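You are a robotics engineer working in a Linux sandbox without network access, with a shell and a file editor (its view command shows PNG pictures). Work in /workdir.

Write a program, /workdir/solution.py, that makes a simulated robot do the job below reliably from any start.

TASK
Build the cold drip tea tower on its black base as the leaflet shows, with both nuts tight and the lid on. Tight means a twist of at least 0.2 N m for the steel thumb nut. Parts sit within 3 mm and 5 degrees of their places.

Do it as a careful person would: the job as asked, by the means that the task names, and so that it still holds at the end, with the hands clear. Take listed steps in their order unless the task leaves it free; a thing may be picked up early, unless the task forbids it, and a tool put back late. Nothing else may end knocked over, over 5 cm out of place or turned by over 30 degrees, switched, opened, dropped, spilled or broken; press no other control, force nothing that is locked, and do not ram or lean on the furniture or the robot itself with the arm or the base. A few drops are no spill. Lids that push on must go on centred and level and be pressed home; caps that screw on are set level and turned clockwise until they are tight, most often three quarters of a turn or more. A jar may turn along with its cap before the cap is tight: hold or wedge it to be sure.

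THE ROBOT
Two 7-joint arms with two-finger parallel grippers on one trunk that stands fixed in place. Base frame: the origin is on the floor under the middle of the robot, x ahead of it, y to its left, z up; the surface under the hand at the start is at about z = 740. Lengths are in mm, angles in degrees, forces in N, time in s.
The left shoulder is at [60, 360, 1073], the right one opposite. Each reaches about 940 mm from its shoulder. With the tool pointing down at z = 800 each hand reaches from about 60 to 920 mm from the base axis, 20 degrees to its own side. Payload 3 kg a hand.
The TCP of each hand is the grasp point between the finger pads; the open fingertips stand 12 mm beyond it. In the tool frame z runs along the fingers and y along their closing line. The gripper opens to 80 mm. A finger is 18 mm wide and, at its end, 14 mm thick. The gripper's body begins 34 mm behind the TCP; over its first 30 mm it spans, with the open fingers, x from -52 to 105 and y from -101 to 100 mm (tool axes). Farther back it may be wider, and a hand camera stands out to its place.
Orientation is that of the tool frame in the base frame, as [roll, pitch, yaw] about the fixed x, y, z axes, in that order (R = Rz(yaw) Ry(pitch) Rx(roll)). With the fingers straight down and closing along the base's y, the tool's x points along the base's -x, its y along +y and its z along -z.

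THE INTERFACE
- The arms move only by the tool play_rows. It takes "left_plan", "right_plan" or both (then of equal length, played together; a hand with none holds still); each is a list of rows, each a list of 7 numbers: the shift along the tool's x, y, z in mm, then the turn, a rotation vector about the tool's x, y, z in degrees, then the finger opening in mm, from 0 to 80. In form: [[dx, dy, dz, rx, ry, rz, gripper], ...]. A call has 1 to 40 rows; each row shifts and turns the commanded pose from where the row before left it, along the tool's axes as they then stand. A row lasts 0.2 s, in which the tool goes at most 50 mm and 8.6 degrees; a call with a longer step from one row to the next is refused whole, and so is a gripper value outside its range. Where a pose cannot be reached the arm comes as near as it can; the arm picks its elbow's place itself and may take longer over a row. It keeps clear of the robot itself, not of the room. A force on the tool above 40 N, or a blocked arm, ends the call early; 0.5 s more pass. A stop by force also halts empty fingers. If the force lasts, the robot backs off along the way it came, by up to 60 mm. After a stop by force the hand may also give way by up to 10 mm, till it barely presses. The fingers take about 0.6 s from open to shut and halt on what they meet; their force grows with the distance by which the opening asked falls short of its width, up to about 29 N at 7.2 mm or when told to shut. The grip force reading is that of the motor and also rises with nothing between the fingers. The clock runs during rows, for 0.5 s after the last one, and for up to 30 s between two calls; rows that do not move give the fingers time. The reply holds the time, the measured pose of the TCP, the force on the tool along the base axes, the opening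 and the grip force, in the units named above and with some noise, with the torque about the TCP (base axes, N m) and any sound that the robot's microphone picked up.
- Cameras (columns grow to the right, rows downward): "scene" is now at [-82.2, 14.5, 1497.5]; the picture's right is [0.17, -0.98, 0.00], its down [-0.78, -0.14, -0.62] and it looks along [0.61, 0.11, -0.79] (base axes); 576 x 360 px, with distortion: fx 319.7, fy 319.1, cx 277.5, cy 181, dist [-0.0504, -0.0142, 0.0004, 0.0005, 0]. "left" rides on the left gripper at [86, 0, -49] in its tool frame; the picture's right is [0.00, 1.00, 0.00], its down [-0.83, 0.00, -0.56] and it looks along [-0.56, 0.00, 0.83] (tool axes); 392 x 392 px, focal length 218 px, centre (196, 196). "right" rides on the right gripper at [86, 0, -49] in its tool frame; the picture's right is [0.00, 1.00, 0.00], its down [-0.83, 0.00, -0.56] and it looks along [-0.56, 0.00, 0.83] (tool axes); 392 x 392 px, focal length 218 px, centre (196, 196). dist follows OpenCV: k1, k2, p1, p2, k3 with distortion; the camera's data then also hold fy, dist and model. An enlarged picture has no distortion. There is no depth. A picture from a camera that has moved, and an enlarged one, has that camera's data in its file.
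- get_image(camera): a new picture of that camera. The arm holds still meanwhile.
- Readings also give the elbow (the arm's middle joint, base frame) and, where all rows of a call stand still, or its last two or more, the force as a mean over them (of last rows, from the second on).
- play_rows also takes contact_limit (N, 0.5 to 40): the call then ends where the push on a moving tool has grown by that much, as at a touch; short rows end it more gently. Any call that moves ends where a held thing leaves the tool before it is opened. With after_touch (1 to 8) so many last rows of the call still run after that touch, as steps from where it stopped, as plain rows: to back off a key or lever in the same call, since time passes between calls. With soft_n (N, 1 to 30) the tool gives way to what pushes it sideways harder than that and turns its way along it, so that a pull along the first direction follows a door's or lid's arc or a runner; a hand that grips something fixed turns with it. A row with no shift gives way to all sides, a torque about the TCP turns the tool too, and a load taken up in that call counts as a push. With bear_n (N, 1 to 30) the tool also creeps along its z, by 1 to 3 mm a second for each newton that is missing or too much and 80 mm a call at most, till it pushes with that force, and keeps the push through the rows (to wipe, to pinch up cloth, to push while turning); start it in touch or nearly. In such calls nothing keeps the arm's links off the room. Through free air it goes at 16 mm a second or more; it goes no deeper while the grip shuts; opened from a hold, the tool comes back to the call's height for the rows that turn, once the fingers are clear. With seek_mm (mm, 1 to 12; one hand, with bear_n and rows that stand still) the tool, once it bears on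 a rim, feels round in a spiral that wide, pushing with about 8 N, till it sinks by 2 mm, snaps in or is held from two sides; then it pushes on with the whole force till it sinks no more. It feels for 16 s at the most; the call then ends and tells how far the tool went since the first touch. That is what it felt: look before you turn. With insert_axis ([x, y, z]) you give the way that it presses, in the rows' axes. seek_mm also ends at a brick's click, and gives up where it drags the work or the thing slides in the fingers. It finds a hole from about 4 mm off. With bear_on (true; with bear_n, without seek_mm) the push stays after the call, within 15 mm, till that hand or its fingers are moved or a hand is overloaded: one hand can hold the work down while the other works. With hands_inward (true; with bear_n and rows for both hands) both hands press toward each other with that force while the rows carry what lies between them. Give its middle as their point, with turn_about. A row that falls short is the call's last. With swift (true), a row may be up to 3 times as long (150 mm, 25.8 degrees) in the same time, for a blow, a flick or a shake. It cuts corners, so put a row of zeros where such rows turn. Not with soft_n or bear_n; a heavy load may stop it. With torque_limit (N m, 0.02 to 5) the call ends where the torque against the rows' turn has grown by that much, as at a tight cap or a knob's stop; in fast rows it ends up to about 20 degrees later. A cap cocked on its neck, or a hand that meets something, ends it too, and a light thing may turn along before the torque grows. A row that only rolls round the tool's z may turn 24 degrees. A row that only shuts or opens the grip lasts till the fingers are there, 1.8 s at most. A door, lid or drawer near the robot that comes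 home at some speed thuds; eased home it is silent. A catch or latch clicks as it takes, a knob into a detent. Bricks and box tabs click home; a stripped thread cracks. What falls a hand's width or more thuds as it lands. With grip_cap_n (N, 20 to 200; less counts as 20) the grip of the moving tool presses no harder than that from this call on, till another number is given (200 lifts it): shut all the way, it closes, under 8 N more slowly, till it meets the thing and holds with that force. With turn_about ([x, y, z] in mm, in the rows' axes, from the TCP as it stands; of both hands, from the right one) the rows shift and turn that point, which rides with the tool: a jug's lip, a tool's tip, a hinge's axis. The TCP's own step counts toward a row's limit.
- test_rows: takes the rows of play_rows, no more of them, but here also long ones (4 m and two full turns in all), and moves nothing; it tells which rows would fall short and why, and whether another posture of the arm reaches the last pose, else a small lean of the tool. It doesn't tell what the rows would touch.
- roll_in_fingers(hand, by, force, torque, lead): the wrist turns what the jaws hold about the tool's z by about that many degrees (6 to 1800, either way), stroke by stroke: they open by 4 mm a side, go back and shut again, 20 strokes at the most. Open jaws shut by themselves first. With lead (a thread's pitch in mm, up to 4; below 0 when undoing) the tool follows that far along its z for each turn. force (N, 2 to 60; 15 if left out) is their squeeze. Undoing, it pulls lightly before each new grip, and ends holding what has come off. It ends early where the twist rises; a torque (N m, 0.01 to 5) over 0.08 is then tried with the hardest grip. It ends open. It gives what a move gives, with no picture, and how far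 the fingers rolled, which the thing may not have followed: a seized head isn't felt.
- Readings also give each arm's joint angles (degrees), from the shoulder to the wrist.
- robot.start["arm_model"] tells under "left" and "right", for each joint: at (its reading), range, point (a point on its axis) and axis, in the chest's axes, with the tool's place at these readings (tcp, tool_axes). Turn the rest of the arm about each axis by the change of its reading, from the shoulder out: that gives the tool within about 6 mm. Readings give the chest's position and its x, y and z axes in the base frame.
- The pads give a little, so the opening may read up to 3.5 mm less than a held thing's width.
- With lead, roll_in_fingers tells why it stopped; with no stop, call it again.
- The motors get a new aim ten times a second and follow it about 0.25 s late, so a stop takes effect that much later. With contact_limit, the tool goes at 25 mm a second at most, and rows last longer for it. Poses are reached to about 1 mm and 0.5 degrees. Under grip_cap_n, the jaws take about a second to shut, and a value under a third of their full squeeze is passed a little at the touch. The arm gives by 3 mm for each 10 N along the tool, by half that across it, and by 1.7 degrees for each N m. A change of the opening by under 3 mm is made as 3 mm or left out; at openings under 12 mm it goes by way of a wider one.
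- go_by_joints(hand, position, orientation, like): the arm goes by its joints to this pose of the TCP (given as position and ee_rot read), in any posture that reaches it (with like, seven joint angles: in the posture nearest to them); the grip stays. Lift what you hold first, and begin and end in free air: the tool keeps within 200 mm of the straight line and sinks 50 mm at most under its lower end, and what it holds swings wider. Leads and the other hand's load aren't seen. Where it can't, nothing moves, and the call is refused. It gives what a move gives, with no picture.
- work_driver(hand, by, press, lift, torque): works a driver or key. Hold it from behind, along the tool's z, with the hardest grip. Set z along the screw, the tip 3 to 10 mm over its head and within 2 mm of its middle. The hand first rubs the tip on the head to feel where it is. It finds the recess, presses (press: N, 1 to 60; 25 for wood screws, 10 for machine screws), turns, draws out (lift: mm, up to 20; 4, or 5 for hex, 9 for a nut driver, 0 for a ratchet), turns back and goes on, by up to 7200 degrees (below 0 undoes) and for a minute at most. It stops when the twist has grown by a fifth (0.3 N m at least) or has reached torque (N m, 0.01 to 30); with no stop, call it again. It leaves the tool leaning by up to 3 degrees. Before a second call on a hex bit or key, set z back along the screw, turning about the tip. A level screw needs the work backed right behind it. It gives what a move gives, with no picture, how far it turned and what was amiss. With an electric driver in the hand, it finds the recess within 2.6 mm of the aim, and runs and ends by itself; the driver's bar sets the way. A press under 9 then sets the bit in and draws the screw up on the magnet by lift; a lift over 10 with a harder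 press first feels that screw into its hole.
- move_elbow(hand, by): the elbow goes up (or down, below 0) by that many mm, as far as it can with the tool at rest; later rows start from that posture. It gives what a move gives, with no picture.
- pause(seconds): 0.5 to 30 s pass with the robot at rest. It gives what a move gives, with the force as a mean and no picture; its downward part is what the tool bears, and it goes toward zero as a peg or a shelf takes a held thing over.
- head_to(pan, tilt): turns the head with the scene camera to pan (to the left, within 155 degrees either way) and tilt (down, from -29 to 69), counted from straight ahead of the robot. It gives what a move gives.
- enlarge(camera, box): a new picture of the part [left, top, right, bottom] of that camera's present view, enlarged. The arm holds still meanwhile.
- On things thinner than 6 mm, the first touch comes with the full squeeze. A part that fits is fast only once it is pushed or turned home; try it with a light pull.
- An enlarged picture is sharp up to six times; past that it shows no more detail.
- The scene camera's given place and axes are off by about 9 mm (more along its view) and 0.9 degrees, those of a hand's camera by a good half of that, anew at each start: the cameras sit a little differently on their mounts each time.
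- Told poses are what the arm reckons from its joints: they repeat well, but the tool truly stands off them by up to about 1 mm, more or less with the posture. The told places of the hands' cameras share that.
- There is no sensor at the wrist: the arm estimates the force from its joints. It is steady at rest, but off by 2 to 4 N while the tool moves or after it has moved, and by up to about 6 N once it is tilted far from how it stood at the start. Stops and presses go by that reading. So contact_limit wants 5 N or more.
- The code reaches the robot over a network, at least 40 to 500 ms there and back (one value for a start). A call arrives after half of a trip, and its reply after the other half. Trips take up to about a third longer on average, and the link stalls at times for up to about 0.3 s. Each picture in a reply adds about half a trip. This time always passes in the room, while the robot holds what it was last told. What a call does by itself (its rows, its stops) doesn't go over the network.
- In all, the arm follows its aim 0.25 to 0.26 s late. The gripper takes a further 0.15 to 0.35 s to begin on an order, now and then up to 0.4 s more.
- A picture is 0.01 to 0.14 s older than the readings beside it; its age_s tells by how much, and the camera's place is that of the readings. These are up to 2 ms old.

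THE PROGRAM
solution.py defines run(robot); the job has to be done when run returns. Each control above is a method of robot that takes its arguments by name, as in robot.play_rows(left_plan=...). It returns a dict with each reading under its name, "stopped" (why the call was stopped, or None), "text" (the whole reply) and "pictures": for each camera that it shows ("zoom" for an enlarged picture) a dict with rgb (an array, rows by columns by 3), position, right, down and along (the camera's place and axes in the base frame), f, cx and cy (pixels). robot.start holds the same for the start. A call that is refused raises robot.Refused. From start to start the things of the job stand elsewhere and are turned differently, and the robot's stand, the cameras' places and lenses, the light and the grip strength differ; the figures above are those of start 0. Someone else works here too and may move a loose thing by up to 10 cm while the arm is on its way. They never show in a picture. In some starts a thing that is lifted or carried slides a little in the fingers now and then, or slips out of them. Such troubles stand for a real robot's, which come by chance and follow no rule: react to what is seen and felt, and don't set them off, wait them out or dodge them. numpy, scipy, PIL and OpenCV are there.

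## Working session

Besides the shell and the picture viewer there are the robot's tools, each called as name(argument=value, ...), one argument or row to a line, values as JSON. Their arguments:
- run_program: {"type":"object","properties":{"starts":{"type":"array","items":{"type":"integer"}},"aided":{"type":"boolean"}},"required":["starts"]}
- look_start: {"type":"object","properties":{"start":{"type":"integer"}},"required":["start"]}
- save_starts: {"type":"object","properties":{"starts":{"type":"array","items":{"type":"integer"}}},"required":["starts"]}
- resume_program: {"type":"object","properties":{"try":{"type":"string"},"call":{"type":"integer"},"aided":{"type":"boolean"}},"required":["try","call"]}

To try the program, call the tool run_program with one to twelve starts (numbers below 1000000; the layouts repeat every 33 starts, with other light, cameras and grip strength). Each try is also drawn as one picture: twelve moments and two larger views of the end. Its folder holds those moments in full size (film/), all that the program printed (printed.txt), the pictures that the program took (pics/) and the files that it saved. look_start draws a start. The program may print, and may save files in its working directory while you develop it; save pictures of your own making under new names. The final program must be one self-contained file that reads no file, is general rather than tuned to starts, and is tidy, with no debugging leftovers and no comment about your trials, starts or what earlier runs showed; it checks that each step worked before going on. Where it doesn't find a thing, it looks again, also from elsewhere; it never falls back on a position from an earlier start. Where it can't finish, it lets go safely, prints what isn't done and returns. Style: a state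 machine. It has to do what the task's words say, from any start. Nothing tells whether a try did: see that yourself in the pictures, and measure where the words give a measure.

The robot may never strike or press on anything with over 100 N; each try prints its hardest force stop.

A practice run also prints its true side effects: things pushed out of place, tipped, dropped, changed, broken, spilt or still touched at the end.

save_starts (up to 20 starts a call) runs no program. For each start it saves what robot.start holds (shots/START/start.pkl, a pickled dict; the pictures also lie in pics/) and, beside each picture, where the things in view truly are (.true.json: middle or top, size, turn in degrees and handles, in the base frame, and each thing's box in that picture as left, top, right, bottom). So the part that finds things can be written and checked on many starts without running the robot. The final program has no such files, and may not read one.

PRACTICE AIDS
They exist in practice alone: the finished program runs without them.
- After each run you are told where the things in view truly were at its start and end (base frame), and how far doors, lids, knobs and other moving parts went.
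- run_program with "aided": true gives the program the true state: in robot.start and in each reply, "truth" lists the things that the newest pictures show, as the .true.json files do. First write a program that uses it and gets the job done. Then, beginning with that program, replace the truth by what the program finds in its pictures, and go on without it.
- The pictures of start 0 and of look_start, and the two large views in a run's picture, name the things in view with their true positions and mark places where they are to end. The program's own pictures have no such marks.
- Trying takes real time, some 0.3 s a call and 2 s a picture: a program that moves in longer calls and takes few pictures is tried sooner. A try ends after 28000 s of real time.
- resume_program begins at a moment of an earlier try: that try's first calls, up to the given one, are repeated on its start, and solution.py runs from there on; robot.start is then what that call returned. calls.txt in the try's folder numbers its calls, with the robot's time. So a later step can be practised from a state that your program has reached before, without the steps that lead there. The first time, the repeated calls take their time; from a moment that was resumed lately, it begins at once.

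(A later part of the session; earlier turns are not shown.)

```bash
cd /workdir && for s in 107 111 112 113 114 115 116 117; do echo "=== $s"; grep -E "PRINT|END" runs/035_start$s/log.txt | cut -c1-170 | head -40; done
```

```text
=== 107
[ 280.0 c178] PRINT INJECTED DROP sieve tilt 23
[ 284.1 c182] PRINT set_down, sieve: the part has left the fingers
[ 476.2 c287] PRINT survey, sieve: the sieve is not seen
[ 699.1 c393] PRINT survey, sieve: the sieve is not seen
[ 832.9 c447] PRINT look_around, sieve: the part is not where it was
[ 940.5 c502] PRINT look_around, sieve: the part is not where it was
[1148.7 c610] PRINT survey, sieve: the sieve is not seen
[1271.1 c664] PRINT look_around, sieve: the part is not where it was
[1477.4 c769] PRINT survey, sieve: the sieve is not seen
[1585.9 c816] PRINT look_around, sieve: the part is not where it was
[1680.4 c865] PRINT look_around, sieve: the part is not where it was
[1704.5 c871] PRINT Not done; these are not in the tower: sieve, pale shelf, first nut, second nut, blue glass, lid.
[1704.5 c871] END cpu 1331 pics 306
=== 111
[ 433.1 c248] PRINT INJECTED DROP sieve tilt -19
[ 440.8 c251] PRINT carry, sieve: the part has left the fingers
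[ 587.0 c331] PRINT grasp, sieve: the fingers did not shut on the part
[ 707.9 c400] PRINT look_around, sieve: the part is not where it was
[ 867.7 c481] PRINT grasp, sieve: the fingers did not shut on the part
[1178.1 c599] PRINT approach, sieve: the left arm has no free way
[1182.3 c602] PRINT survey, sieve: the left arm has no free way
[1185.6 c605] PRINT survey, sieve: the left arm has no free way
[1188.9 c608] PRINT survey, sieve: the left arm has no free way
[1192.2 c611] PRINT survey, sieve: the left arm has no free way
[1195.5 c614] PRINT survey, sieve: the left arm has no free way
[1197.2 c615] PRINT finish, sieve: the left arm has no free way
[1199.0 c616] PRINT finish, sieve: the left arm has no free way
[1200.6 c617] PRINT finish, sieve: the left arm has no free way
[1202.4 c618] PRINT finish, sieve: the left arm has no free way
[1202.4 c618] PRINT Not done; these are not in the tower: sieve, pale shelf, first nut, second nut, blue glass, lid.
[1202.4 c618] END cpu 457 pics 185
=== 112
[ 528.4 c285] PRINT INJECTED DROP sieve tilt 29
[ 534.3 c288] PRINT carry, sieve: the part has left the fingers
[ 916.4 c477] PRINT INJECTED DROP first tilt 25
[ 922.7 c480] PRINT carry, first nut: the part has left the fingers
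[1431.1 c628] PRINT INJECTED DROP second tilt -14
[1435.6 c631] PRINT carry, second nut: the part has left the fingers
[1477.3 c670] PRINT choose, second nut: neither hand can get at the part
[1558.6 c712] PRINT choose, second nut: neither hand can get at the part
[1638.1 c754] PRINT choose, second nut: neither hand can get at the part
[1717.3 c796] PRINT choose, second nut: neither hand can get at the part
[1797.8 c838] PRINT choose, second nut: neither hand can get at the part
[1878.5 c880] PRINT choose, second nut: neither hand can get at the part
[1955.7 c922] PRINT choose, second nut: neither hand can get at the part
[2037.7 c964] PRINT choose, second nut: neither hand can get at the part
[2177.9 c1020] PRINT lift, second nut: the part has left the fingers
[2187.1 c1025] PRINT Not done; these are not in the tower: second nut, blue glass, lid.
[2187.1 c1025] END cpu 681 pics 309
=== 113
[ 214.1 c136] PRINT set_down, dark shelf: the part has left the fingers
[ 473.3 c289] PRINT INJECTED DROP sieve tilt -13
[ 481.6 c292] PRINT carry, sieve: the part has left the fingers
[ 781.4 c459] PRINT INJECTED DROP first tilt -27
[ 787.8 c462] PRINT carry, first nut: the part has left the fingers
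[ 870.6 c512] PRINT look_around, first nut: the part is not where it was
[1364.5 c667] PRINT look_around, second nut: the part is not where it was
[1510.9 c723] PRINT choose, second nut: neither hand can get at the part
[1730.8 c799] PRINT look_around, second nut: the part is not where it was
[1956.8 c901] PRINT lift, second nut: the part has left the fingers
[2119.5 c976] PRINT look_around, second nut: the part is not where it was
[2141.3 c979] PRINT survey, second nut: the left arm has no free way
[2144.7 c982] PRINT survey, second nut: the left arm has no free way
[2147.9 c985] PRINT survey, second nut: the left arm has no free way
[2191.4 c1028] PRINT choose, second nut: neither hand can get at the part
[2313.7 c1082] PRINT look_around, second nut: the part is not where it was
[2345.0 c1087] PRINT Not done; these are not in the tower: second nut, blue glass, lid.
[2345.0 c1087] END cpu 1449 pics 345
=== 114
[ 358.3 c218] PRINT lift, sieve: the part has left the fingers
[ 456.4 c278] PRINT INJECTED DROP sieve tilt -4
[ 460.4 c281] PRINT carry, sieve: the part has left the fingers
[ 676.6 c413] PRINT INJECTED DROP first tilt 7
[ 681.5 c416] PRINT carry, first nut: the part has left the fingers
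[ 810.6 c482] PRINT lift, first nut: the part has left the fingers
[1199.0 c598] PRINT choose, second nut: neither hand can get at the part
[1256.4 c637] PRINT choose, second nut: neither hand can get at the part
[1327.6 c679] PRINT choose, second nut: neither hand can get at the part
[1401.7 c721] PRINT choose, second nut: neither hand can get at the part
[1524.5 c775] PRINT look_around, second nut: the part is not where it was
[1597.2 c816] PRINT choose, second nut: neither hand can get at the part
[1718.3 c869] PRINT choose, second nut: neither hand can get at the part
[1776.8 c909] PRINT choose, second nut: neither hand can get at the part
[1849.5 c951] PRINT choose, second nut: neither hand can get at the part
[1969.0 c1005] PRINT choose, second nut: neither hand can get at the part
[1994.5 c1010] PRINT Not done; these are not in the tower: second nut, blue glass, lid.
[1994.5 c1010] END cpu 992 pics 324
=== 115
[ 318.5 c189] PRINT INJECTED DROP sieve tilt -4
[ 322.8 c192] PRINT carry, sieve: the part has left the fingers
[ 525.5 c299] PRINT survey, sieve: the sieve is not seen
[ 761.5 c406] PRINT survey, sieve: the sieve is not seen
[ 999.3 c513] PRINT survey, sieve: the sieve is not seen
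[1227.7 c620] PRINT survey, sieve: the sieve is not seen
[1452.2 c715] PRINT look_around, sieve: the part is not where it was
[1645.4 c808] PRINT look_around, sieve: the part is not where it was
[1864.0 c913] PRINT survey, sieve: the sieve is not seen
[1989.8 c976] PRINT choose, sieve: neither hand can get at the part
[2116.3 c1038] PRINT choose, sieve: neither hand can get at the part
[2145.0 c1041] PRINT Not done; these are not in the tower: sieve, pale shelf, first nut, second nut, blue glass, lid.
[2145.0 c1041] END cpu 1504 pics 375
=== 116
[ 468.3 c249] PRINT INJECTED DROP sieve tilt 5
[ 474.4 c252] PRINT carry, sieve: the part has left the fingers
[ 908.0 c460] PRINT INJECTED DROP first tilt 34
[ 913.2 c463] PRINT carry, first nut: the part has left the fingers
[ 959.5 c502] PRINT choose, first nut: neither hand can get at the part
[1041.8 c544] PRINT choose, first nut: neither hand can get at the part
[1124.9 c586] PRINT choose, first nut: neither hand can get at the part
[1210.4 c628] PRINT choose, first nut: neither hand can get at the part
[1295.7 c670] PRINT choose, first nut: neither hand can get at the part
[1378.5 c712] PRINT choose, first nut: neither hand can get at the part
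[1461.2 c754] PRINT choose, first nut: neither hand can get at the part
[1547.8 c796] PRINT choose, first nut: neither hand can get at the part
[1632.5 c838] PRINT choose, first nut: neither hand can get at the part
[1671.5 c842] PRINT Not done; these are not in the tower: first nut, second nut, blue glass, lid.
[1671.5 c842] END cpu 516 pics 264
=== 117
[ 346.8 c217] PRINT INJECTED DROP sieve tilt 14
[ 351.5 c220] PRINT carry, sieve: the part has left the fingers
[ 670.3 c394] PRINT set_down, pale shelf: the part has left the fingers
[ 745.9 c448] PRINT grasp, pale shelf: the hand met something on its way to the part
[ 890.7 c541] PRINT lift, pale shelf: the part has left the fingers
[1063.3 c639] PRINT INJECTED DROP first tilt 5
[1068.5 c642] PRINT carry, first nut: the part has left the fingers
[1487.2 c774] PRINT INJECTED DROP second tilt 1
[1491.4 c777] PRINT carry, second nut: the part has left the fingers
[1979.5 c953] PRINT The tower is built.
[1979.5 c953] END cpu 327 pics 264
```

```bash
cd /workdir && ls runs/035_start114 | grep -v -E '^(o|d|s)[0-9]' ; grep -v -E "go_by_joints|rows[0-9]|route" runs/035_start114/log.txt | awk '/INJECTED DROP first/{f=1} f' | cut -c1-220 | head -120
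```

```text
calls.txt
film
film.png
log.txt
pics
printed.txt
solution.py
[ 676.6 c413] PRINT INJECTED DROP first tilt 7
[ 680.0 c415] STATE carry first nut cpu 99 pics 117
[ 681.5 c416] PRINT carry, first nut: the part has left the fingers
[ 681.5 c416] STATE recover first nut cpu 99 pics 117
[ 684.7 c419] STATE survey first nut cpu 99 pics 117
[ 721.2 c455]   accept confirm base True q [0.69] col 0.51 [481.66 -99.09 740.  ] yaw 2.38 lean 0.00 moved [ 0.3  -0.14 -0.  ] | truth-est [-0.66  0.09  0.  ] yaw 2.0 tilt 0
[ 721.2 c455]   accept find first nut False q [0.51 0.5  0.48 0.45] col 0.00 [ 985.62 -518.72  752.55] yaw -113.23 lean 90.00 moved  | truth-est [-469.67  313.79   -4.55] yaw 43.0 tilt 0
[ 721.2 c455]   accept find_in_tower first nut False q [0.42] col 0.00 [418.97 -99.61 949.96] yaw 17.25 lean 0.00 moved  | truth-est [  98.03  -97.39 -209.96] yaw 43.0 tilt 0
[ 721.2 c455]   accept first nut no fits
[ 721.2 c455]   accept first nut no fits
[ 721.2 c455]   accept <genexpr> first nut True q [0.59 0.48 0.45 0.39] col 0.00 [485.63 -99.88 955.54] yaw -139.33 lean 47.00 moved  | truth-est [  35.81  -93.31 -213.  ] yaw 43.0 tilt 0
[ 721.2 c455]   leaflet [673.34 184.9  740.79] yaw -2.87 lean 0.00 | truth-est [-1.35  0.09 -0.29] yaw -3.0 tilt 0
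[ 721.2 c455] STATE choose first nut cpu 160 pics 133
[ 721.2 c455]   choose first nut right RELAY w 25 tilt 0 gap 4 ease 37 [ 477.43 -106.93  965.62] part lean 47
[ 721.2 c455] STATE approach first nut cpu 163 pics 133
[ 767.4 c465]   accept inspect first nut False q [0.49 0.48 0.42 0.4 ] col 0.00 [ 483.84 -104.24  955.19] yaw -178.81 lean 47.00 moved [-1.79 -4.36 -0.35] | truth-est [  39.01  -92.64 -212.65] yaw 43.0 tilt 0
[ 767.4 c465] STATE look_around first nut cpu 166 pics 134
[ 767.4 c466]   accept find first nut True q [0.79 0.79 0.68 0.67] col 0.00 [ 516.45 -197.27  740.  ] yaw -0.71 lean 0.00 moved  | truth-est [0.55 0.27 0.  ] yaw 43.0 tilt 0
[ 767.4 c466] STATE choose first nut cpu 171 pics 135
[ 767.4 c466]   choose first nut right RELAY w 25 tilt 38 gap 11 ease 49 [ 516.45 -197.27  757.49] part lean 0
[ 767.4 c466] STATE approach first nut cpu 173 pics 135
[ 781.7 c470]   accept inspect first nut True q [0.87 0.87 0.56 0.49] col 0.00 [ 516.9  -197.24  740.89] yaw -1.94 lean 0.00 moved [0.45 0.02 0.89] | truth-est [ 0.1   0.24 -0.89] yaw 43.0 tilt 0
[ 781.7 c471] STATE grasp first nut cpu 176 pics 137
[ 795.5 c474]   lower free 
[ 795.5 c475]   accept inspect first nut True q [0.9  0.89 0.56 0.4 ] col 0.00 [ 516.63 -196.77  740.98] yaw -1.78 lean 0.00 moved [-0.27  0.47  0.09] | truth-est [ 0.37 -0.23 -0.98] yaw 43.0 tilt 0
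[ 800.6 c476]   steer err [ 0.03  0.13 -0.63] [-0.04  0.07 -0.15]
[ 804.3 c477]   lower free 
[ 804.3 c478]   accept confirm first nut True q [0.96] col 0.00 [ 516.28 -196.92  740.93] yaw -1.82 lean 0.00 moved [-0.35 -0.15 -0.05] | truth-est [ 0.72 -0.08 -0.93] yaw 43.0 tilt 0
[ 805.5 c479]   steer err [-0.22  0.18 -0.07] [-0.04  0.07 -0.15]
[ 807.6 c481] STATE lift first nut cpu 180 pics 139
[ 810.6 c482] PRINT lift, first nut: the part has left the fingers
[ 810.6 c482] STATE recover first nut cpu 180 pics 139
[ 813.9 c485] STATE survey first nut cpu 180 pics 139
[ 851.0 c521]   accept confirm base True q [0.72] col 0.51 [481.79 -99.05 740.  ] yaw 2.43 lean 0.00 moved [ 0.13  0.03 -0.  ] | truth-est [-0.79  0.05  0.  ] yaw 2.0 tilt 0
[ 851.0 c521]   accept find first nut False q [0.49 0.47 0.45 0.45] col 0.00 [ 352.1  -487.85  745.89] yaw -105.49 lean 47.00 moved  | truth-est [166.46 296.49  -3.35] yaw 52.0 tilt 0
[ 851.0 c521]   accept find_in_tower first nut False q [0.4] col 0.00 [ 418.76 -100.33  949.97] yaw -7.38 lean 0.00 moved  | truth-est [  98.24  -96.67 -209.97] yaw 52.0 tilt 0
[ 851.0 c521]   accept first nut no fits
[ 851.0 c521]   accept first nut no fits
[ 851.0 c521]   accept <genexpr> first nut True q [0.57 0.49 0.45 0.41] col 0.00 [ 485.83 -100.2   955.53] yaw -139.16 lean 47.00 moved  | truth-est [  35.59  -92.98 -212.98] yaw 52.0 tilt 0
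[ 851.0 c521]   leaflet [673.34 184.9  740.79] yaw -2.87 lean 0.00 | truth-est [-1.35  0.09 -0.29] yaw -3.0 tilt 0
[ 851.0 c521] STATE choose first nut cpu 255 pics 155
[ 851.0 c521]   choose first nut right RELAY w 25 tilt 0 gap 4 ease 37 [ 477.65 -107.27  965.6 ] part lean 47
[ 851.0 c521] STATE approach first nut cpu 257 pics 155
[ 895.8 c531]   accept inspect first nut False q [0.5  0.49 0.46 0.45] col 0.00 [ 484.23 -104.31  954.82] yaw -178.95 lean 47.00 moved [-1.6  -4.11 -0.71] | truth-est [  38.62  -92.58 -212.28] yaw 52.0 tilt 0
[ 895.8 c531] STATE look_around first nut cpu 262 pics 156
[ 895.8 c532]   accept find first nut True q [0.8  0.8  0.64 0.59] col 0.00 [ 516.8  -197.59  740.04] yaw 6.00 lean 0.00 moved  | truth-est [ 0.2   0.59 -0.04] yaw 52.0 tilt 0
[ 895.8 c532] STATE choose first nut cpu 271 pics 157
[ 895.8 c532]   choose first nut right RELAY w 25 tilt 38 gap 11 ease 51 [ 516.8  -197.59  757.53] part lean 0
[ 895.8 c532] STATE approach first nut cpu 275 pics 157
[ 917.4 c536]   accept inspect first nut True q [0.9  0.9  0.51] col 0.00 [ 516.73 -197.6   740.81] yaw 6.17 lean 0.00 moved [-0.07 -0.01  0.78] | truth-est [ 0.27  0.6  -0.81] yaw 52.0 tilt 0
[ 917.4 c537] STATE grasp first nut cpu 278 pics 159
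[ 932.2 c540]   lower free 
[ 932.2 c541]   accept inspect first nut True q [0.88 0.88 0.54 0.51] col 0.00 [ 516.66 -197.    740.89] yaw 6.52 lean 0.00 moved [-0.06  0.6   0.08] | truth-est [ 0.34 -0.   -0.89] yaw 52.0 tilt 0
[ 938.4 c543]   steer err [0.06 0.9  0.29] [-0. -0. -0.]
[ 941.8 c544]   lower free 
[ 941.8 c545]   accept confirm first nut True q [0.91] col 0.00 [ 516.65 -196.94  740.47] yaw 6.50 lean 0.00 moved [-0.01  0.06 -0.42] | truth-est [ 0.35 -0.06 -0.47] yaw 52.0 tilt 0
[ 941.8 c545]   steer err [ 0.05 -0.54 -0.03] [-0. -0. -0.]
[ 944.4 c547] STATE lift first nut cpu 282 pics 161
[ 948.4 c548] STATE set_down first nut cpu 282 pics 161
[ 948.4 c549]   held first nut q 0.93 foot [-11.71   0.03  12.82] moved [-0.55  0.03 -0.71] turn [ 0.44 -0.06 -0.41] | truth-est [-0.1  -0.45 -0.23] yaw 58.0 tilt 0
[ 954.0 c551]   held first nut q 0.69 foot [-11.97   0.03  12.98] moved [-0.26  0.    0.16] turn [ 0.07 -0.01 -0.08] | truth-est [-0.28 -0.09 -0.76] yaw -130.0 tilt 0
[ 968.4 c554]   lower TOUCH 
[ 974.8 c557] STATE choose first nut cpu 285 pics 163
[ 974.8 c557]   choose first nut right direct w 25 tilt 0 gap 37 ease 43 [350.  70. 756.] part lean 0
[ 974.8 c557] STATE approach first nut cpu 285 pics 163
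[ 979.1 c562]   accept inspect first nut True q [0.86 0.86 0.54 0.41] col 1.00 [348.71  72.19 740.42] yaw 125.23 lean 0.00 moved [-1.29  2.19  0.42] | truth-est [ 0.29 -0.19 -0.42] yaw -130.0 tilt 0
[ 979.1 c563] STATE grasp first nut cpu 289 pics 165
[ 993.5 c566]   lower free 
[ 993.5 c567]   accept inspect first nut True q [0.92 0.92 0.58 0.44] col 0.95 [348.64  71.78 740.41] yaw 125.18 lean 0.00 moved [-0.07 -0.41 -0.01] | truth-est [ 0.36  0.22 -0.41] yaw -130.0 tilt 0
[ 999.4 c569]   steer err [-0.46 -0.32  0.21] [0.01 0.22 0.1 ]
[1002.8 c570]   lower free 
[1002.8 c571]   accept confirm first nut True q [0.94] col 0.71 [348.64  71.84 740.66] yaw 125.33 lean 0.00 moved [-0.    0.06  0.25] | truth-est [ 0.36  0.16 -0.66] yaw -130.0 tilt 0
[1002.8 c571]   steer err [ 0.04 -0.06  0.16] [0.01 0.22 0.1 ]
[1005.9 c573] STATE lift first nut cpu 293 pics 167
[1009.9 c574] STATE carry first nut cpu 293 pics 167
[1014.1 c577]   held first nut q 0.81 foot [ 0.38  0.02 16.09] moved [0.32 0.02 0.25] turn [ 0.03  0.15 -0.04] | truth-est [-1.28  0.4  -0.57] yaw -43.0 tilt 0
[1014.1 c577]   accept confirm base True q [0.8] col 0.46 [481.68 -99.43 740.  ] yaw 2.28 lean 0.00 moved [-0.11 -0.37 -0.  ] | truth-est [-0.68  0.43  0.  ] yaw 2.0 tilt 0
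[1014.1 c577] STATE align first nut cpu 293 pics 168
[1016.8 c579]   lower free foot 231.0 (entry 224.0 seat 210.0) off [0.18 0.  ] lean 0.2 yaw -30.2
[1016.8 c580]   held first nut q 0.94 foot [ 0.03  0.09 16.29] moved [-0.35  0.07  0.2 ] turn [-0.14 -0.07  0.02] | truth-est [-0.77  1.05 -0.95] yaw -43.0 tilt 0
[1016.8 c580]   adjust base True [481.49 -99.3  740.  ] yaw 2.28 lean 0.00 moved [-0.2   0.13 -0.  ] | truth-est [-0.49  0.3   0.  ] yaw 2.0 tilt 0
[1019.9 c583]   steer err [-0.34  0.09  0.09] [-0.09  0.04  0.22]
[1019.9 c583] STATE insert first nut cpu 293 pics 169
[1023.6 c584]   lower TOUCH foot 218.1 (entry 224.0 seat 210.0) off [ 0.14 -0.09] lean 0.1 yaw -30.2
[1023.6 c584] STATE tighten first nut cpu 293 pics 169
[1089.4 c585]     roll_in_fingers r [417.2, -101.3, 971.9] [179.9, 1.0, 116.0] F [0.6, -0.1, 1.0] M [-0.01, -0.01, 0.05] w 38.5 j [11, -11, 26, 146, 5, 44, 96]  ['fingers rolled: 1110.0', 'strokes: 7']
[1152.9 c586]     roll_in_fingers r [417.1, -101.8, 968.3] [-179.5, 0.5, 115.5] F [0.5, -1.1, -0.7] M [-0.03, 0.01, -0.14] w 38.7 j [10, -10, 26, 146, 6, 44, 96]  ['fingers rolled: 900.0', 'strokes: 6']
[1186.8 c587]     roll_in_fingers r [417.7, -101.7, 967.5] [-179.7, -0.5, -170.0] F [1.5, -0.7, -0.6] M [-0.1, 0.32, -0.14] w 37.4 j [18, -10, 18, 146, 4, 44, 23] the twist at the wrist rose to the torque asked for ['fin
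[1186.8 c587] STATE release first nut cpu 293 pics 169
[1191.3 c591] STATE check first nut cpu 293 pics 169
[1191.3 c592]   accept confirm base True q [0.92] col 0.29 [480.82 -99.09 740.  ] yaw 2.42 lean 0.00 moved [-0.67  0.22 -0.  ] | truth-est [0.18 0.09 0.  ] yaw 3.0 tilt 0
[1191.3 c593]   accept find_in_tower first nut True q [0.97] col 0.00 [ 416.44 -101.96  950.6 ] yaw 16.92 lean 0.00 moved [-1.1  -0.11  0.6 ] | truth-est [ 0.56 -0.04 -0.6 ] yaw -58.0 tilt 0
[1191.3 c593]   in tower first nut off place [-0.44 -0.17  0.6 ] lean 0.0
[1191.3 c593] STATE choose second nut cpu 294 pics 171
[1191.3 c593]   choose second nut right RELAY w 25 tilt 38 gap 16 ease 48 [ 516.96 -197.47  756.98] part lean 0
[1191.3 c593] STATE approach second nut cpu 297 pics 171
[1199.0 c597]   accept inspect second nut False q [0.07 0.02 0.02 0.02] col 0.01 [ 512.55 -180.77  745.33] yaw 110.64 lean 47.00 moved [-4.42 16.7   5.85] | truth-est [-93.48  73.3  207.21] yaw -58.0 tilt 0
[1199.0 c597] STATE look_around second nut cpu 300 pics 172
[1199.0 c598]   accept find second nut True q [0.4  0.31 0.3  0.29] col 0.00 [ 426.69 -177.5   752.57] yaw 91.49 lean 90.00 moved  | truth-est [ -9.33  67.51 205.43] yaw -58.0 tilt 0
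[1199.0 c598] STATE choose second nut cpu 313 pics 173
[1199.0 c598] PRINT choose, second nut: neither hand can get at the part
[1199.0 c598] STATE recover second nut cpu 317 pics 173
[1222.8 c601] STATE survey second nut cpu 317 pics 173
[1256.4 c637]   accept confirm base True q [0.73] col 0.51 [481.41 -98.82 740.  ] yaw 2.55 lean 0.00 moved [0.59 0.27 0.  ] | truth-est [-0.41 -0.18  0.  ] yaw 3.0 tilt 0
[1256.4 c637]   accept find second nut True q [0.49 0.49 0.49 0.48] col 0.00 [ 986.37 -496.3   745.84] yaw 115.81 lean 47.00 moved  | truth-est [-566.83  389.04  206.71] yaw -58.0 tilt 0
[1256.4 c637]   leaflet [673.34 184.9  740.79] yaw -2.87 lean 0.00 | truth-est [-1.35  0.09 -0.29] yaw -3.0 tilt 0
[1256.4 c637] STATE choose second nut cpu 375 pics 189
[1256.4 c637] PRINT choose, second nut: neither hand can get at the part
[1256.4 c637] STATE recover second nut cpu 376 pics 189
[1288.8 c639] STATE survey second nut cpu 376 pics 189
[1327.6 c679]   accept confirm base True q [0.74] col 0.51 [481.23 -98.97 740.  ] yaw 2.57 lean 0.00 moved [-0.18 -0.15 -0.  ] | truth-est [-0.23 -0.03  0.  ] yaw 3.0 tilt 0
[1327.6 c679]   accept find second nut True q [0.59 0.52 0.52 0.48] col 0.00 [ 962.14 -499.14  752.58] yaw 116.30 lean 90.00 moved  | truth-est [-539.69  391.28  205.42] yaw -58.0 tilt 0
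[1327.6 c679]   leaflet [673.34 184.9  740.79] yaw -2.87 lean 0.00 | truth-est [-1.35  0.09 -0.29] yaw -3.0 tilt 0
[1327.6 c679] STATE choose second nut cpu 437 pics 205
[1327.6 c679] PRINT choose, second nut: neither hand can get at the part
[1327.6 c679] STATE recover second nut cpu 439 pics 205
[1359.8 c681] STATE survey second nut cpu 439 pics 205
[1401.7 c721]   accept confirm base True q [0.68] col 0.51 [481.05 -98.96 740.  ] yaw 2.58 lean 0.00 moved [-0.17  0.01  0.  ] | truth-est [-0.05 -0.04  0.  ] yaw 3.0 tilt 0
[1401.7 c721]   accept confirm lid True q [0.57] col 0.89 [326.65 -41.31 738.67] yaw -0.00 lean 0.00 moved [-1.18  1.54 -0.67] | truth-est [ 0.35 -1.69  1.08] yaw -48.0 tilt 0
[1401.7 c721]   accept find second nut True q [0.54 0.51 0.49 0.49] col 0.00 [ 963.71 -497.55  752.58] yaw 110.63 lean 90.00 moved  | truth-est [-540.86  390.1   205.42] yaw -58.0 tilt 0
```

View /workdir/runs/035_start114/film.png

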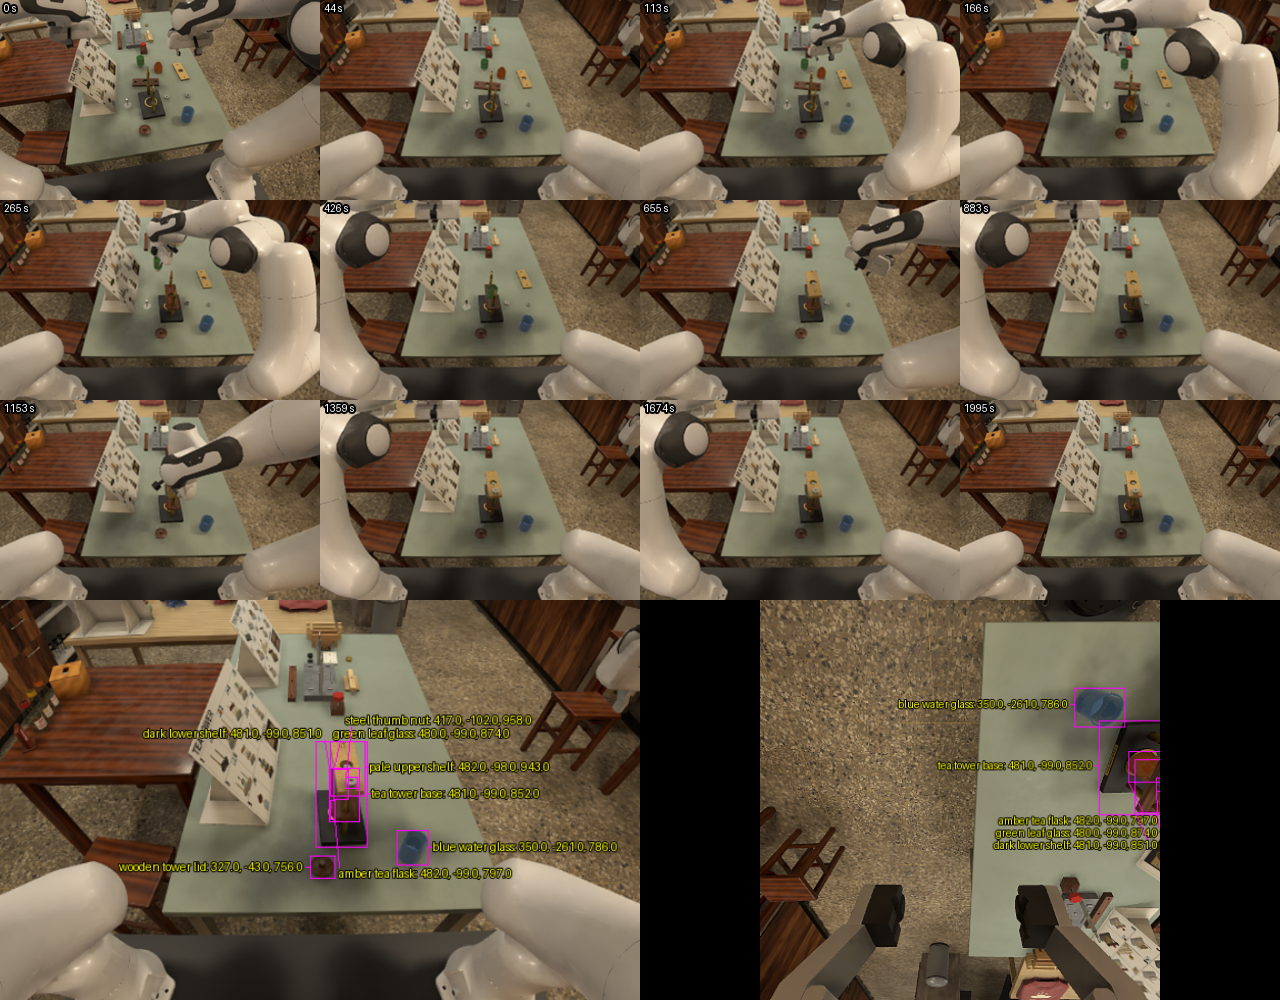

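```bash
cd /workdir && grep -v -E "route" runs/035_start111/log.txt | awk '/INJECTED DROP sieve/{f=1} f' | grep -v -E "rows[0-9]|go_by_joints" | cut -c1-230 | head -90; echo; grep -A25 "c59[0-9]\]" runs/035_start111/log.txt | cut -c1-250 | head -50
```

```text
[ 433.1 c248] PRINT INJECTED DROP sieve tilt -19
[ 436.1 c250] STATE carry sieve cpu 44 pics 63
[ 440.8 c251] PRINT carry, sieve: the part has left the fingers
[ 440.8 c251] STATE recover sieve cpu 44 pics 63
[ 442.5 c254]   accept find_in_tower sieve False q [0.43] col 0.00 [566.35   9.94 862.46] yaw 124.62 lean 0.03 moved  | truth-est [ 209.66   93.06 -131.26] yaw -114.0 tilt 121
[ 442.5 c254] STATE survey sieve cpu 44 pics 64
[ 483.8 c294]   accept confirm base True q [0.74] col 0.40 [562.44  13.88 740.  ] yaw 124.80 lean 0.00 moved [-0.31  0.17 -0.  ] | truth-est [-0.44  0.12  0.  ] yaw 125.0 tilt 0
[ 483.8 c294]   accept find sieve False q [0.35 0.31 0.3  0.3 ] col 0.00 [ 956.91 -338.28  762.23] yaw 118.24 lean 106.00 moved  | truth-est [-194.01  465.67    5.71] yaw -114.0 tilt 121
[ 483.8 c294]   accept find_in_tower sieve False q [0.15] col 0.00 [560.5   10.03 862.38] yaw 124.61 lean 0.03 moved  | truth-est [ 215.51   92.97 -131.18] yaw -114.0 tilt 121
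[ 483.8 c294]   accept sieve no fits
[ 483.8 c294]   accept <genexpr> sieve False q [0.34 0.32 0.23] col 0.03 [759.8  121.54 776.86] yaw 118.39 lean 106.01 moved  | truth-est [ 3.04  5.81 -8.92] yaw -114.0 tilt 121
[ 483.8 c294]   accept <genexpr> sieve False q [0.23 0.2  0.11] col 0.00 [612.4  -11.36 879.4 ] yaw 25.58 lean 106.00 moved  | truth-est [ 188.57  126.32 -111.46] yaw -114.0 tilt 121
[ 483.8 c294]   leaflet [746.55 326.16 740.36] yaw -1.75 lean 0.01 | truth-est [-1.52  0.83  0.14] yaw -2.0 tilt 0
[ 530.9 c315]   accept confirm base True q [0.7] col 0.45 [562.45  13.87 740.  ] yaw 124.75 lean 0.00 moved [ 0. -0.  0.] | truth-est [-0.45  0.13  0.  ] yaw 125.0 tilt 0
[ 530.9 c315]   accept find sieve False q [0.34 0.34 0.32 0.29] col 0.00 [ 932.57 -348.7   762.33] yaw -178.18 lean 106.00 moved  | truth-est [-184.24  450.82    5.6 ] yaw -114.0 tilt 121
[ 530.9 c315]   accept find_in_tower sieve False q [0.11] col 0.00 [565.34  16.77 862.67] yaw 124.55 lean 0.02 moved  | truth-est [ 210.68   86.23 -131.47] yaw -114.0 tilt 121
[ 530.9 c315]   accept sieve no fits
[ 530.9 c315]   accept <genexpr> sieve True q [0.35 0.27 0.22] col 0.11 [760.45 125.14 775.31] yaw 119.00 lean 106.00 moved  | truth-est [ 2.14  2.08 -7.37] yaw -114.0 tilt 121
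[ 530.9 c315]   leaflet [746.55 326.16 740.36] yaw -1.75 lean 0.01 
[ 530.9 c315] STATE choose sieve cpu 110 pics 88
[ 530.9 c315]   choose sieve left RELAY w 14 tilt 6 gap 15 ease 35 [782.42  83.49 771.4 ] part lean 106
[ 530.9 c315] STATE approach sieve cpu 114 pics 88
[ 569.9 c321]   accept inspect sieve True q [0.38 0.36 0.32 0.29] col 0.05 [762.06 122.39 774.88] yaw 119.00 lean 106.01 moved [ 1.62 -2.75 -0.43] | truth-est [-1.68  3.46 -6.94] yaw -114.0 tilt 121
[ 569.9 c322] STATE grasp sieve cpu 116 pics 90
[ 576.6 c324]   lower free 
[ 576.6 c325]   accept inspect sieve True q [0.42 0.41 0.39 0.27] col 0.02 [761.8  122.15 774.35] yaw 119.08 lean 106.01 moved [-0.26 -0.24 -0.52] | truth-est [-3.98  1.73 -6.41] yaw -114.0 tilt 121
[ 579.6 c326]   steer err [-0.21 -0.02  0.24] [ 0.42 -0.03  0.19]
[ 583.0 c327]   lower free 
[ 583.0 c328]   accept confirm sieve True q [0.59] col 0.14 [760.11 124.32 773.99] yaw 118.92 lean 106.01 moved [-1.69  2.17 -0.36] | truth-est [-0.39  1.08 -6.05] yaw -114.0 tilt 121
[ 584.6 c329]   steer err [-0.36  0.49 -0.66] [-0.42  0.01 -0.28]
[ 587.0 c331] PRINT grasp, sieve: the fingers did not shut on the part
[ 587.0 c331] STATE recover sieve cpu 118 pics 92
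[ 591.5 c334] STATE survey sieve cpu 118 pics 92
[ 633.5 c375]   accept confirm base True q [0.75] col 0.40 [562.3   13.85 740.  ] yaw 124.87 lean 0.00 moved [-0.15 -0.03 -0.  ] | truth-est [-0.3   0.15  0.  ] yaw 125.0 tilt 0
[ 633.5 c375]   accept find sieve False q [0.36 0.33 0.31 0.29] col 0.00 [ 955.93 -335.89  762.21] yaw 113.22 lean 106.00 moved  | truth-est [-188.85  469.33    5.73] yaw -103.0 tilt 121
[ 633.5 c375]   accept find_in_tower sieve False q [0.1] col 0.00 [560.23  10.13 862.42] yaw 124.67 lean 0.03 moved  | truth-est [ 217.78   97.87 -131.22] yaw -103.0 tilt 121
[ 633.5 c375]   accept sieve no fits
[ 633.5 c375]   accept <genexpr> sieve True q [0.37 0.25 0.23] col 0.00 [764.64 126.96 776.45] yaw 112.25 lean 105.99 moved  | truth-est [ 2.88  6.66 -8.51] yaw -103.0 tilt 121
[ 633.5 c375]   leaflet [746.55 326.16 740.36] yaw -1.75 lean 0.01 | truth-est [-1.52  0.83  0.14] yaw -2.0 tilt 0
[ 633.5 c375] STATE choose sieve cpu 141 pics 108
[ 633.5 c375]   choose sieve left RELAY w 14 tilt 30 gap 20 ease 41 [782.47  83.37 772.02] part lean 106
[ 633.5 c375] STATE approach sieve cpu 144 pics 108
[ 663.9 c379]   accept inspect sieve True q [0.43 0.4  0.27 0.18] col 0.03 [765.97 128.23 775.07] yaw 112.25 lean 106.00 moved [ 1.33  1.27 -1.38] | truth-est [-2.96  3.04 -7.13] yaw -103.0 tilt 121
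[ 663.9 c380]   accept confirm lid True q [0.62] col 0.85 [ 697.88 -177.44  738.71] yaw -0.00 lean 0.00 moved [-0.25 -4.19 -0.36] | truth-est [0.13 4.44 1.04] yaw 160.0 tilt 0
[ 663.9 c380] STATE choose sieve cpu 146 pics 110
[ 663.9 c380]   choose sieve left RELAY w 50 tilt 12 gap 17 ease 40 [783.74 109.26 776.56] part lean 106
[ 663.9 c380] STATE approach sieve cpu 150 pics 110
[ 675.0 c384]   accept inspect sieve False q [0.36 0.35 0.34 0.24] col 0.06 [770.07 127.26 774.97] yaw 116.06 lean 106.00 moved [ 4.1  -0.98 -0.1 ] | truth-est [-8.58  2.97 -7.03] yaw -103.0 tilt 121
[ 675.0 c384] STATE look_around sieve cpu 152 pics 111
[ 675.0 c385]   accept find sieve True q [0.41 0.39 0.36 0.34] col 0.00 [775.15 123.38 762.39] yaw 116.80 lean 106.00 moved  | truth-est [-9.64  9.33  5.54] yaw -103.0 tilt 121
[ 675.0 c385] STATE choose sieve cpu 158 pics 112
[ 675.0 c385]   choose sieve left RELAY w 14 tilt 30 gap 6 ease 37 [796.39  81.34 757.96] part lean 106
[ 675.0 c385] STATE approach sieve cpu 161 pics 112
[ 690.5 c389]   accept inspect sieve True q [0.39 0.34] col 0.04 [770.64 115.31 763.76] yaw 116.80 lean 106.00 moved [-4.51 -8.07  1.36] | truth-est [-4.67 17.62  4.18] yaw -103.0 tilt 121
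[ 690.5 c390]   accept confirm lid True q [0.6] col 0.85 [ 697.72 -178.49  738.73] yaw -0.00 lean 0.00 moved [-0.41 -5.24 -0.35] | truth-est [0.28 5.49 1.02] yaw 160.0 tilt 0
[ 690.5 c390] STATE choose sieve cpu 163 pics 114
[ 690.5 c390]   choose sieve left RELAY w 14 tilt 30 gap 3 ease 38 [791.14  72.91 759.48] part lean 106
[ 690.5 c390] STATE approach sieve cpu 166 pics 114
[ 698.2 c394]   accept inspect sieve True q [0.4  0.39 0.26] col 0.03 [770.65 116.67 764.08] yaw 116.80 lean 106.00 moved [0.   1.36 0.32] | truth-est [-3.95 16.6   3.86] yaw -103.0 tilt 121
[ 698.2 c395]   accept confirm lid True q [0.62] col 0.84 [ 697.86 -178.45  738.8 ] yaw -0.00 lean 0.00 moved [-0.27 -5.2  -0.27] | truth-est [0.14 5.45 0.95] yaw 160.0 tilt 0
[ 698.2 c395] STATE grasp sieve cpu 168 pics 116
[ 704.6 c397]   lower free 
[ 704.6 c398]   accept inspect sieve False q [0.44 0.37 0.3  0.18] col 0.31 [765.97  94.95 763.5 ] yaw 141.03 lean 106.00 moved [ -4.67 -21.72  -0.58] | truth-est [-9.5  30.46  4.44] yaw -103.0 tilt 121
[ 707.9 c399] STATE look_around sieve cpu 169 pics 117
[ 707.9 c400]   accept find sieve False q [0.39 0.36 0.33 0.32] col 0.06 [775.05 121.84 762.47] yaw 176.20 lean 106.00 moved  | truth-est [-24.68 -12.     5.47] yaw -103.0 tilt 121
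[ 707.9 c400] PRINT look_around, sieve: the part is not where it was
[ 707.9 c400] STATE recover sieve cpu 175 pics 118
[ 716.6 c403] STATE survey sieve cpu 175 pics 118
[ 763.2 c444]   accept confirm base True q [0.75] col 0.40 [562.4   13.87 740.  ] yaw 124.87 lean 0.00 moved [0.1  0.02 0.  ] | truth-est [-0.4   0.13  0.  ] yaw 125.0 tilt 0
[ 763.2 c444]   accept find sieve False q [0.36 0.35 0.35 0.32] col 0.00 [ 955.02 -335.77  762.17] yaw 113.80 lean 106.00 moved  | truth-est [-188.19  469.1     5.77] yaw -103.0 tilt 121
[ 763.2 c444]   accept find_in_tower sieve False q [0.1] col 0.00 [559.27  12.32 862.14] yaw 124.67 lean 0.02 moved  | truth-est [ 218.74   95.69 -130.94] yaw -103.0 tilt 121
[ 763.2 c444]   accept sieve no fits
[ 763.2 c444]   accept <genexpr> sieve False q [0.34 0.28 0.23] col 0.00 [765.38 128.13 776.52] yaw 118.97 lean 106.00 moved  | truth-est [-0.78  4.09 -8.58] yaw -103.0 tilt 121
[ 763.2 c444]   accept <genexpr> sieve False q [0.19 0.13] col 0.00 [571.52 -29.19 879.48] yaw -113.16 lean 106.00 moved  | truth-est [ 195.59  111.74 -111.54] yaw -103.0 tilt 121
[ 763.2 c444]   leaflet [746.55 326.16 740.36] yaw -1.75 lean 0.01 | truth-est [-1.52  0.83  0.14] yaw -2.0 tilt 0
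[ 812.8 c465]   accept confirm base True q [0.7] col 0.46 [562.36  13.9  740.  ] yaw 124.82 lean 0.00 moved [-0.04  0.03  0.  ] | truth-est [-0.36  0.1   0.  ] yaw 125.0 tilt 0
[ 812.8 c465]   accept find sieve False q [0.29 0.27 0.27 0.27] col 0.00 [ 854.94 -351.7   739.97] yaw -0.00 lean 0.00 moved  | truth-est [-76.94 459.7   -8.77] yaw -103.0 tilt 121
[ 812.8 c465]   accept find_in_tower sieve False q [0.11] col 0.00 [565.28  16.83 862.65] yaw 124.62 lean 0.02 moved  | truth-est [ 212.73   91.17 -131.45] yaw -103.0 tilt 121
[ 812.8 c465]   accept sieve no fits
[ 812.8 c465]   accept <genexpr> sieve True q [0.37 0.25 0.21] col 0.15 [764.68 131.07 775.45] yaw 119.06 lean 106.00 moved  | truth-est [-0.13  1.13 -7.51] yaw -103.0 tilt 121
[ 812.8 c465]   leaflet [746.55 326.16 740.36] yaw -1.75 lean 0.01 
[ 812.8 c465] STATE choose sieve cpu 244 pics 142
[ 812.8 c465]   choose sieve left RELAY w 14 tilt 30 gap 11 ease 41 [787.56  89.9  771.01] part lean 106
[ 812.8 c465] STATE approach sieve cpu 247 pics 142
[ 850.1 c471]   accept inspect sieve True q [0.46 0.45 0.31 0.26] col 0.03 [766.05 128.49 775.18] yaw 119.06 lean 106.00 moved [ 1.37 -2.58 -0.26] | truth-est [-3.04  2.78 -7.25] yaw -103.0 tilt 121
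[ 850.1 c472]   accept confirm lid True q [0.61] col 0.83 [ 698.37 -177.02  738.76] yaw -0.00 lean 0.00 moved [ 0.24 -3.77 -0.32] | truth-est [-0.37  4.02  0.99] yaw 160.0 tilt 0
[ 850.1 c472] STATE grasp sieve cpu 250 pics 144
[ 857.4 c474]   lower free 
[ 857.4 c475]   accept inspect sieve True q [0.89 0.8  0.42 0.34] col 0.51 [765.87 129.06 773.82] yaw 119.06 lean 106.01 moved [-0.18  0.57 -1.36] | truth-est [-1.78  2.87 -5.88] yaw -103.0 tilt 121
[ 860.4 c476]   steer err [ 0.25  0.42 -0.32] [-0.33 -0.03 -0.27]

[1140.7 c590] STATE choose sieve cpu 431 pics 182
[1140.7 c590]   choose sieve left RELAY w 14 tilt 7 gap 7 ease 0 [797.22  83.12 759.07] part lean 106
[1140.7 c590] STATE approach sieve cpu 434 pics 182
[1147.2 c591]     rows1 l [804.6, 114.2, 856.9] [-178.4, 5.5, 151.5] F [0.1, -0.9, 1.1] M [0.1, 0.3, 0.12] w 40.1 j [18, 55, -1, 66, 4, 54, -13]  
[1147.2 c591]   route left 3 top 858
[1152.8 c592]     go_by_joints l [787.9, 76.3, 858.2] [-173.5, 0.0, -54.4] F [0.1, -1.3, -0.3] M [0.22, 0.18, -0.11] w 40.1 j [21, 56, 3, 64, -9, 56, -207]  
[1152.8 c593]   accept inspect sieve True q [0.46 0.43 0.37 0.32] col 0.00 [766.48 121.83 763.36] yaw -138.88 lean 106.00 moved [-2.97  0.69  0.51] | truth-est [-6.01  9.1   4.58] yaw -107.0 tilt 121
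[1152.8 c594] STATE grasp sieve cpu 436 pics 184
[1155.6 c595]     rows2 l [783.6, 77.0, 859.1] [-174.1, -0.1, -57.5] F [1.2, -0.8, 0.6] M [0.18, 0.26, -0.06] w 40.1 j [17, 55, 8, 66, -14, 56, -209]  
[1158.8 c596]     rows13 l [788.7, 80.1, 794.8] [-174.2, -0.1, -57.5] F [0.5, -0.4, 0.6] M [-0.01, 0.34, -0.19] w 40.1 j [17, 62, 8, 62, -14, 52, -208]  
[1158.8 c596]   lower free 
[1158.8 c597]   accept inspect sieve True q [0.48 0.41 0.39 0.38] col 0.10 [773.17  82.73 763.38] yaw -15.34 lean 106.00 moved [  6.69 -39.1    0.02] | truth-est [-0.44 -2.22  4.56] yaw -107.0 tilt 121
[1162.3 c598]     rows5 l [783.1, 77.0, 859.1] [-174.2, -0.1, -57.4] F [0.6, -0.5, -0.2] M [0.21, 0.27, -0.32] w 40.1 j [16, 55, 9, 66, -14, 56, -208]  
[1162.3 c598] STATE choose sieve cpu 438 pics 185
[1162.3 c598]   choose sieve left RELAY w 55 tilt 29 gap 5 ease 44 [770.68 106.65 762.71] part lean 106
[1162.3 c598] STATE approach sieve cpu 453 pics 185
[1178.1 c599]     rows1 l [783.1, 76.9, 859.0] [-174.2, -0.1, -57.5] F [0.4, -0.3, -0.5] M [0.2, 0.23, -0.32] w 69.0 j [16, 55, 9, 66, -14, 56, -208]  
[1178.1 c599] PRINT approach, sieve: the left arm has no free way
[1178.1 c599] STATE recover sieve cpu 454 pics 185
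[1180.1 c600]     rows1 l [783.1, 77.0, 859.0] [-174.2, -0.1, -57.5] F [0.6, -0.5, -0.7] M [0.23, 0.26, -0.33] w 69.0 j [16, 55, 9, 66, -14, 56, -208]  
[1180.9 c601]     rows1 l [783.1, 77.0, 859.0] [-174.2, -0.1, -57.5] F [0.7, -0.5, -0.6] M [0.23, 0.27, -0.32] w 69.0 j [16, 55, 9, 66, -14, 56, -208]  
[1182.3 c602]     rows4 l [782.0, 75.7, 884.2] [-174.2, -0.1, -57.4] F [0.4, -0.8, -0.9] M [0.0, 0.39, -0.06] w 69.0 j [16, 53, 10, 67, -14, 58, -208]  
[1182.3 c602] STATE survey sieve cpu 454 pics 185
[1182.3 c602] PRINT survey, sieve: the left arm has no free way
[1182.3 c602] STATE recover sieve cpu 454 pics 185
[1183.4 c603]     rows1 l [782.0, 75.6, 884.2] [-174.2, -0.1, -57.5] F [0.5, -0.8, -0.8] M [-0.01, 0.42, -0.07] w 69.0 j [16, 53, 10, 67, -14, 58, -208]  
[1184.2 c604]     rows1 l [782.0, 75.6, 884.2] [-174.2, -0.1, -57.5] F [0.5, -0.8, -0.6] M [0.01, 0.42, -0.07] w 69.0 j [16, 53, 10, 67, -14, 58, -208]  
[1185.6 c605]     rows4 l [779.3, 74.5, 908.6] [-174.2, -0.1, -57.4] F [-0.8, -0.5, 0.1] M [0.26, 0.06, -0.21] w 69.0 j [16, 50, 10, 67, -14, 60, -208]  
[1185.6 c605] STATE survey sieve cpu 454 pics 185
[1185.6 c605] PRINT survey, sieve: the left arm has no free way
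[1185.6 c605] STATE recover sieve cpu 455 pics 185
[1186.8 c606]     rows1 l [779.5, 74.5, 908.6] [-174.2, -0.1, -57.4] F [-0.5, -0.3, 0.4] M [0.23, 0.09, -0.2] w 69.0 j [16, 50, 10, 67, -14, 60, -208]  
[1187.5 c607]     rows1 l [779.5, 74.5, 908.6] [-174.2, -0.1, -57.5] F [-0.4, -0.2, 0.4] M [0.23, 0.11, -0.22] w 69.0 j [16, 50, 10, 67, -14, 60, -208]  
[1188.9 c608]     rows4 l [776.8, 72.7, 933.7] [-174.2, -0.1, -57.4] F [-0.1, -1.0, -0.5] M [-0.01, 0.08, -0.09] w 69.0 j [16, 48, 10, 67, -14, 62, -208]  
[1188.9 c608] STATE survey sieve cpu 455 pics 185
[1188.9 c608] PRINT survey, sieve: the left arm has no free way
[1188.9 c608] STATE recover sieve cpu 455 pics 185
[1190.0 c609]     rows1 l [776.8, 72.7, 933.6] [-174.2, -0.1, -57.4] F [-0.2, -0.9, -0.6] M [0.0, 0.07, -0.1] w 69.0 j [16, 48, 10, 67, -14, 62, -208]  
[1190.8 c610]     rows1 l [776.8, 72.7, 933.7] [-174.2, -0.1, -57.4] F [0.0, -0.9, -0.8] M [0.01, 0.1, -0.09] w 69.0 j [16, 48, 10, 67, -14, 62, -208]  
[1192.2 c611]     rows4 l [774.7, 71.7, 958.9] [-174.2, -0.1, -57.4] F [0.4, -0.8, -0.5] M [0.12, 0.27, -0.08] w 69.0 j [16, 47, 11, 66, -14, 65, -208]  
[1192.2 c611] STATE survey sieve cpu 455 pics 185
[1192.2 c611] PRINT survey, sieve: the left arm has no free way
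[1192.2 c611] STATE recover sieve cpu 455 pics 185
[1193.3 c612]     rows1 l [774.7, 71.8, 958.9] [-174.2, -0.1, -57.4] F [0.4, -1.1, -0.7] M [0.13, 0.29, -0.07] w 69.0 j [16, 47, 11, 66, -14, 65, -208]  
```

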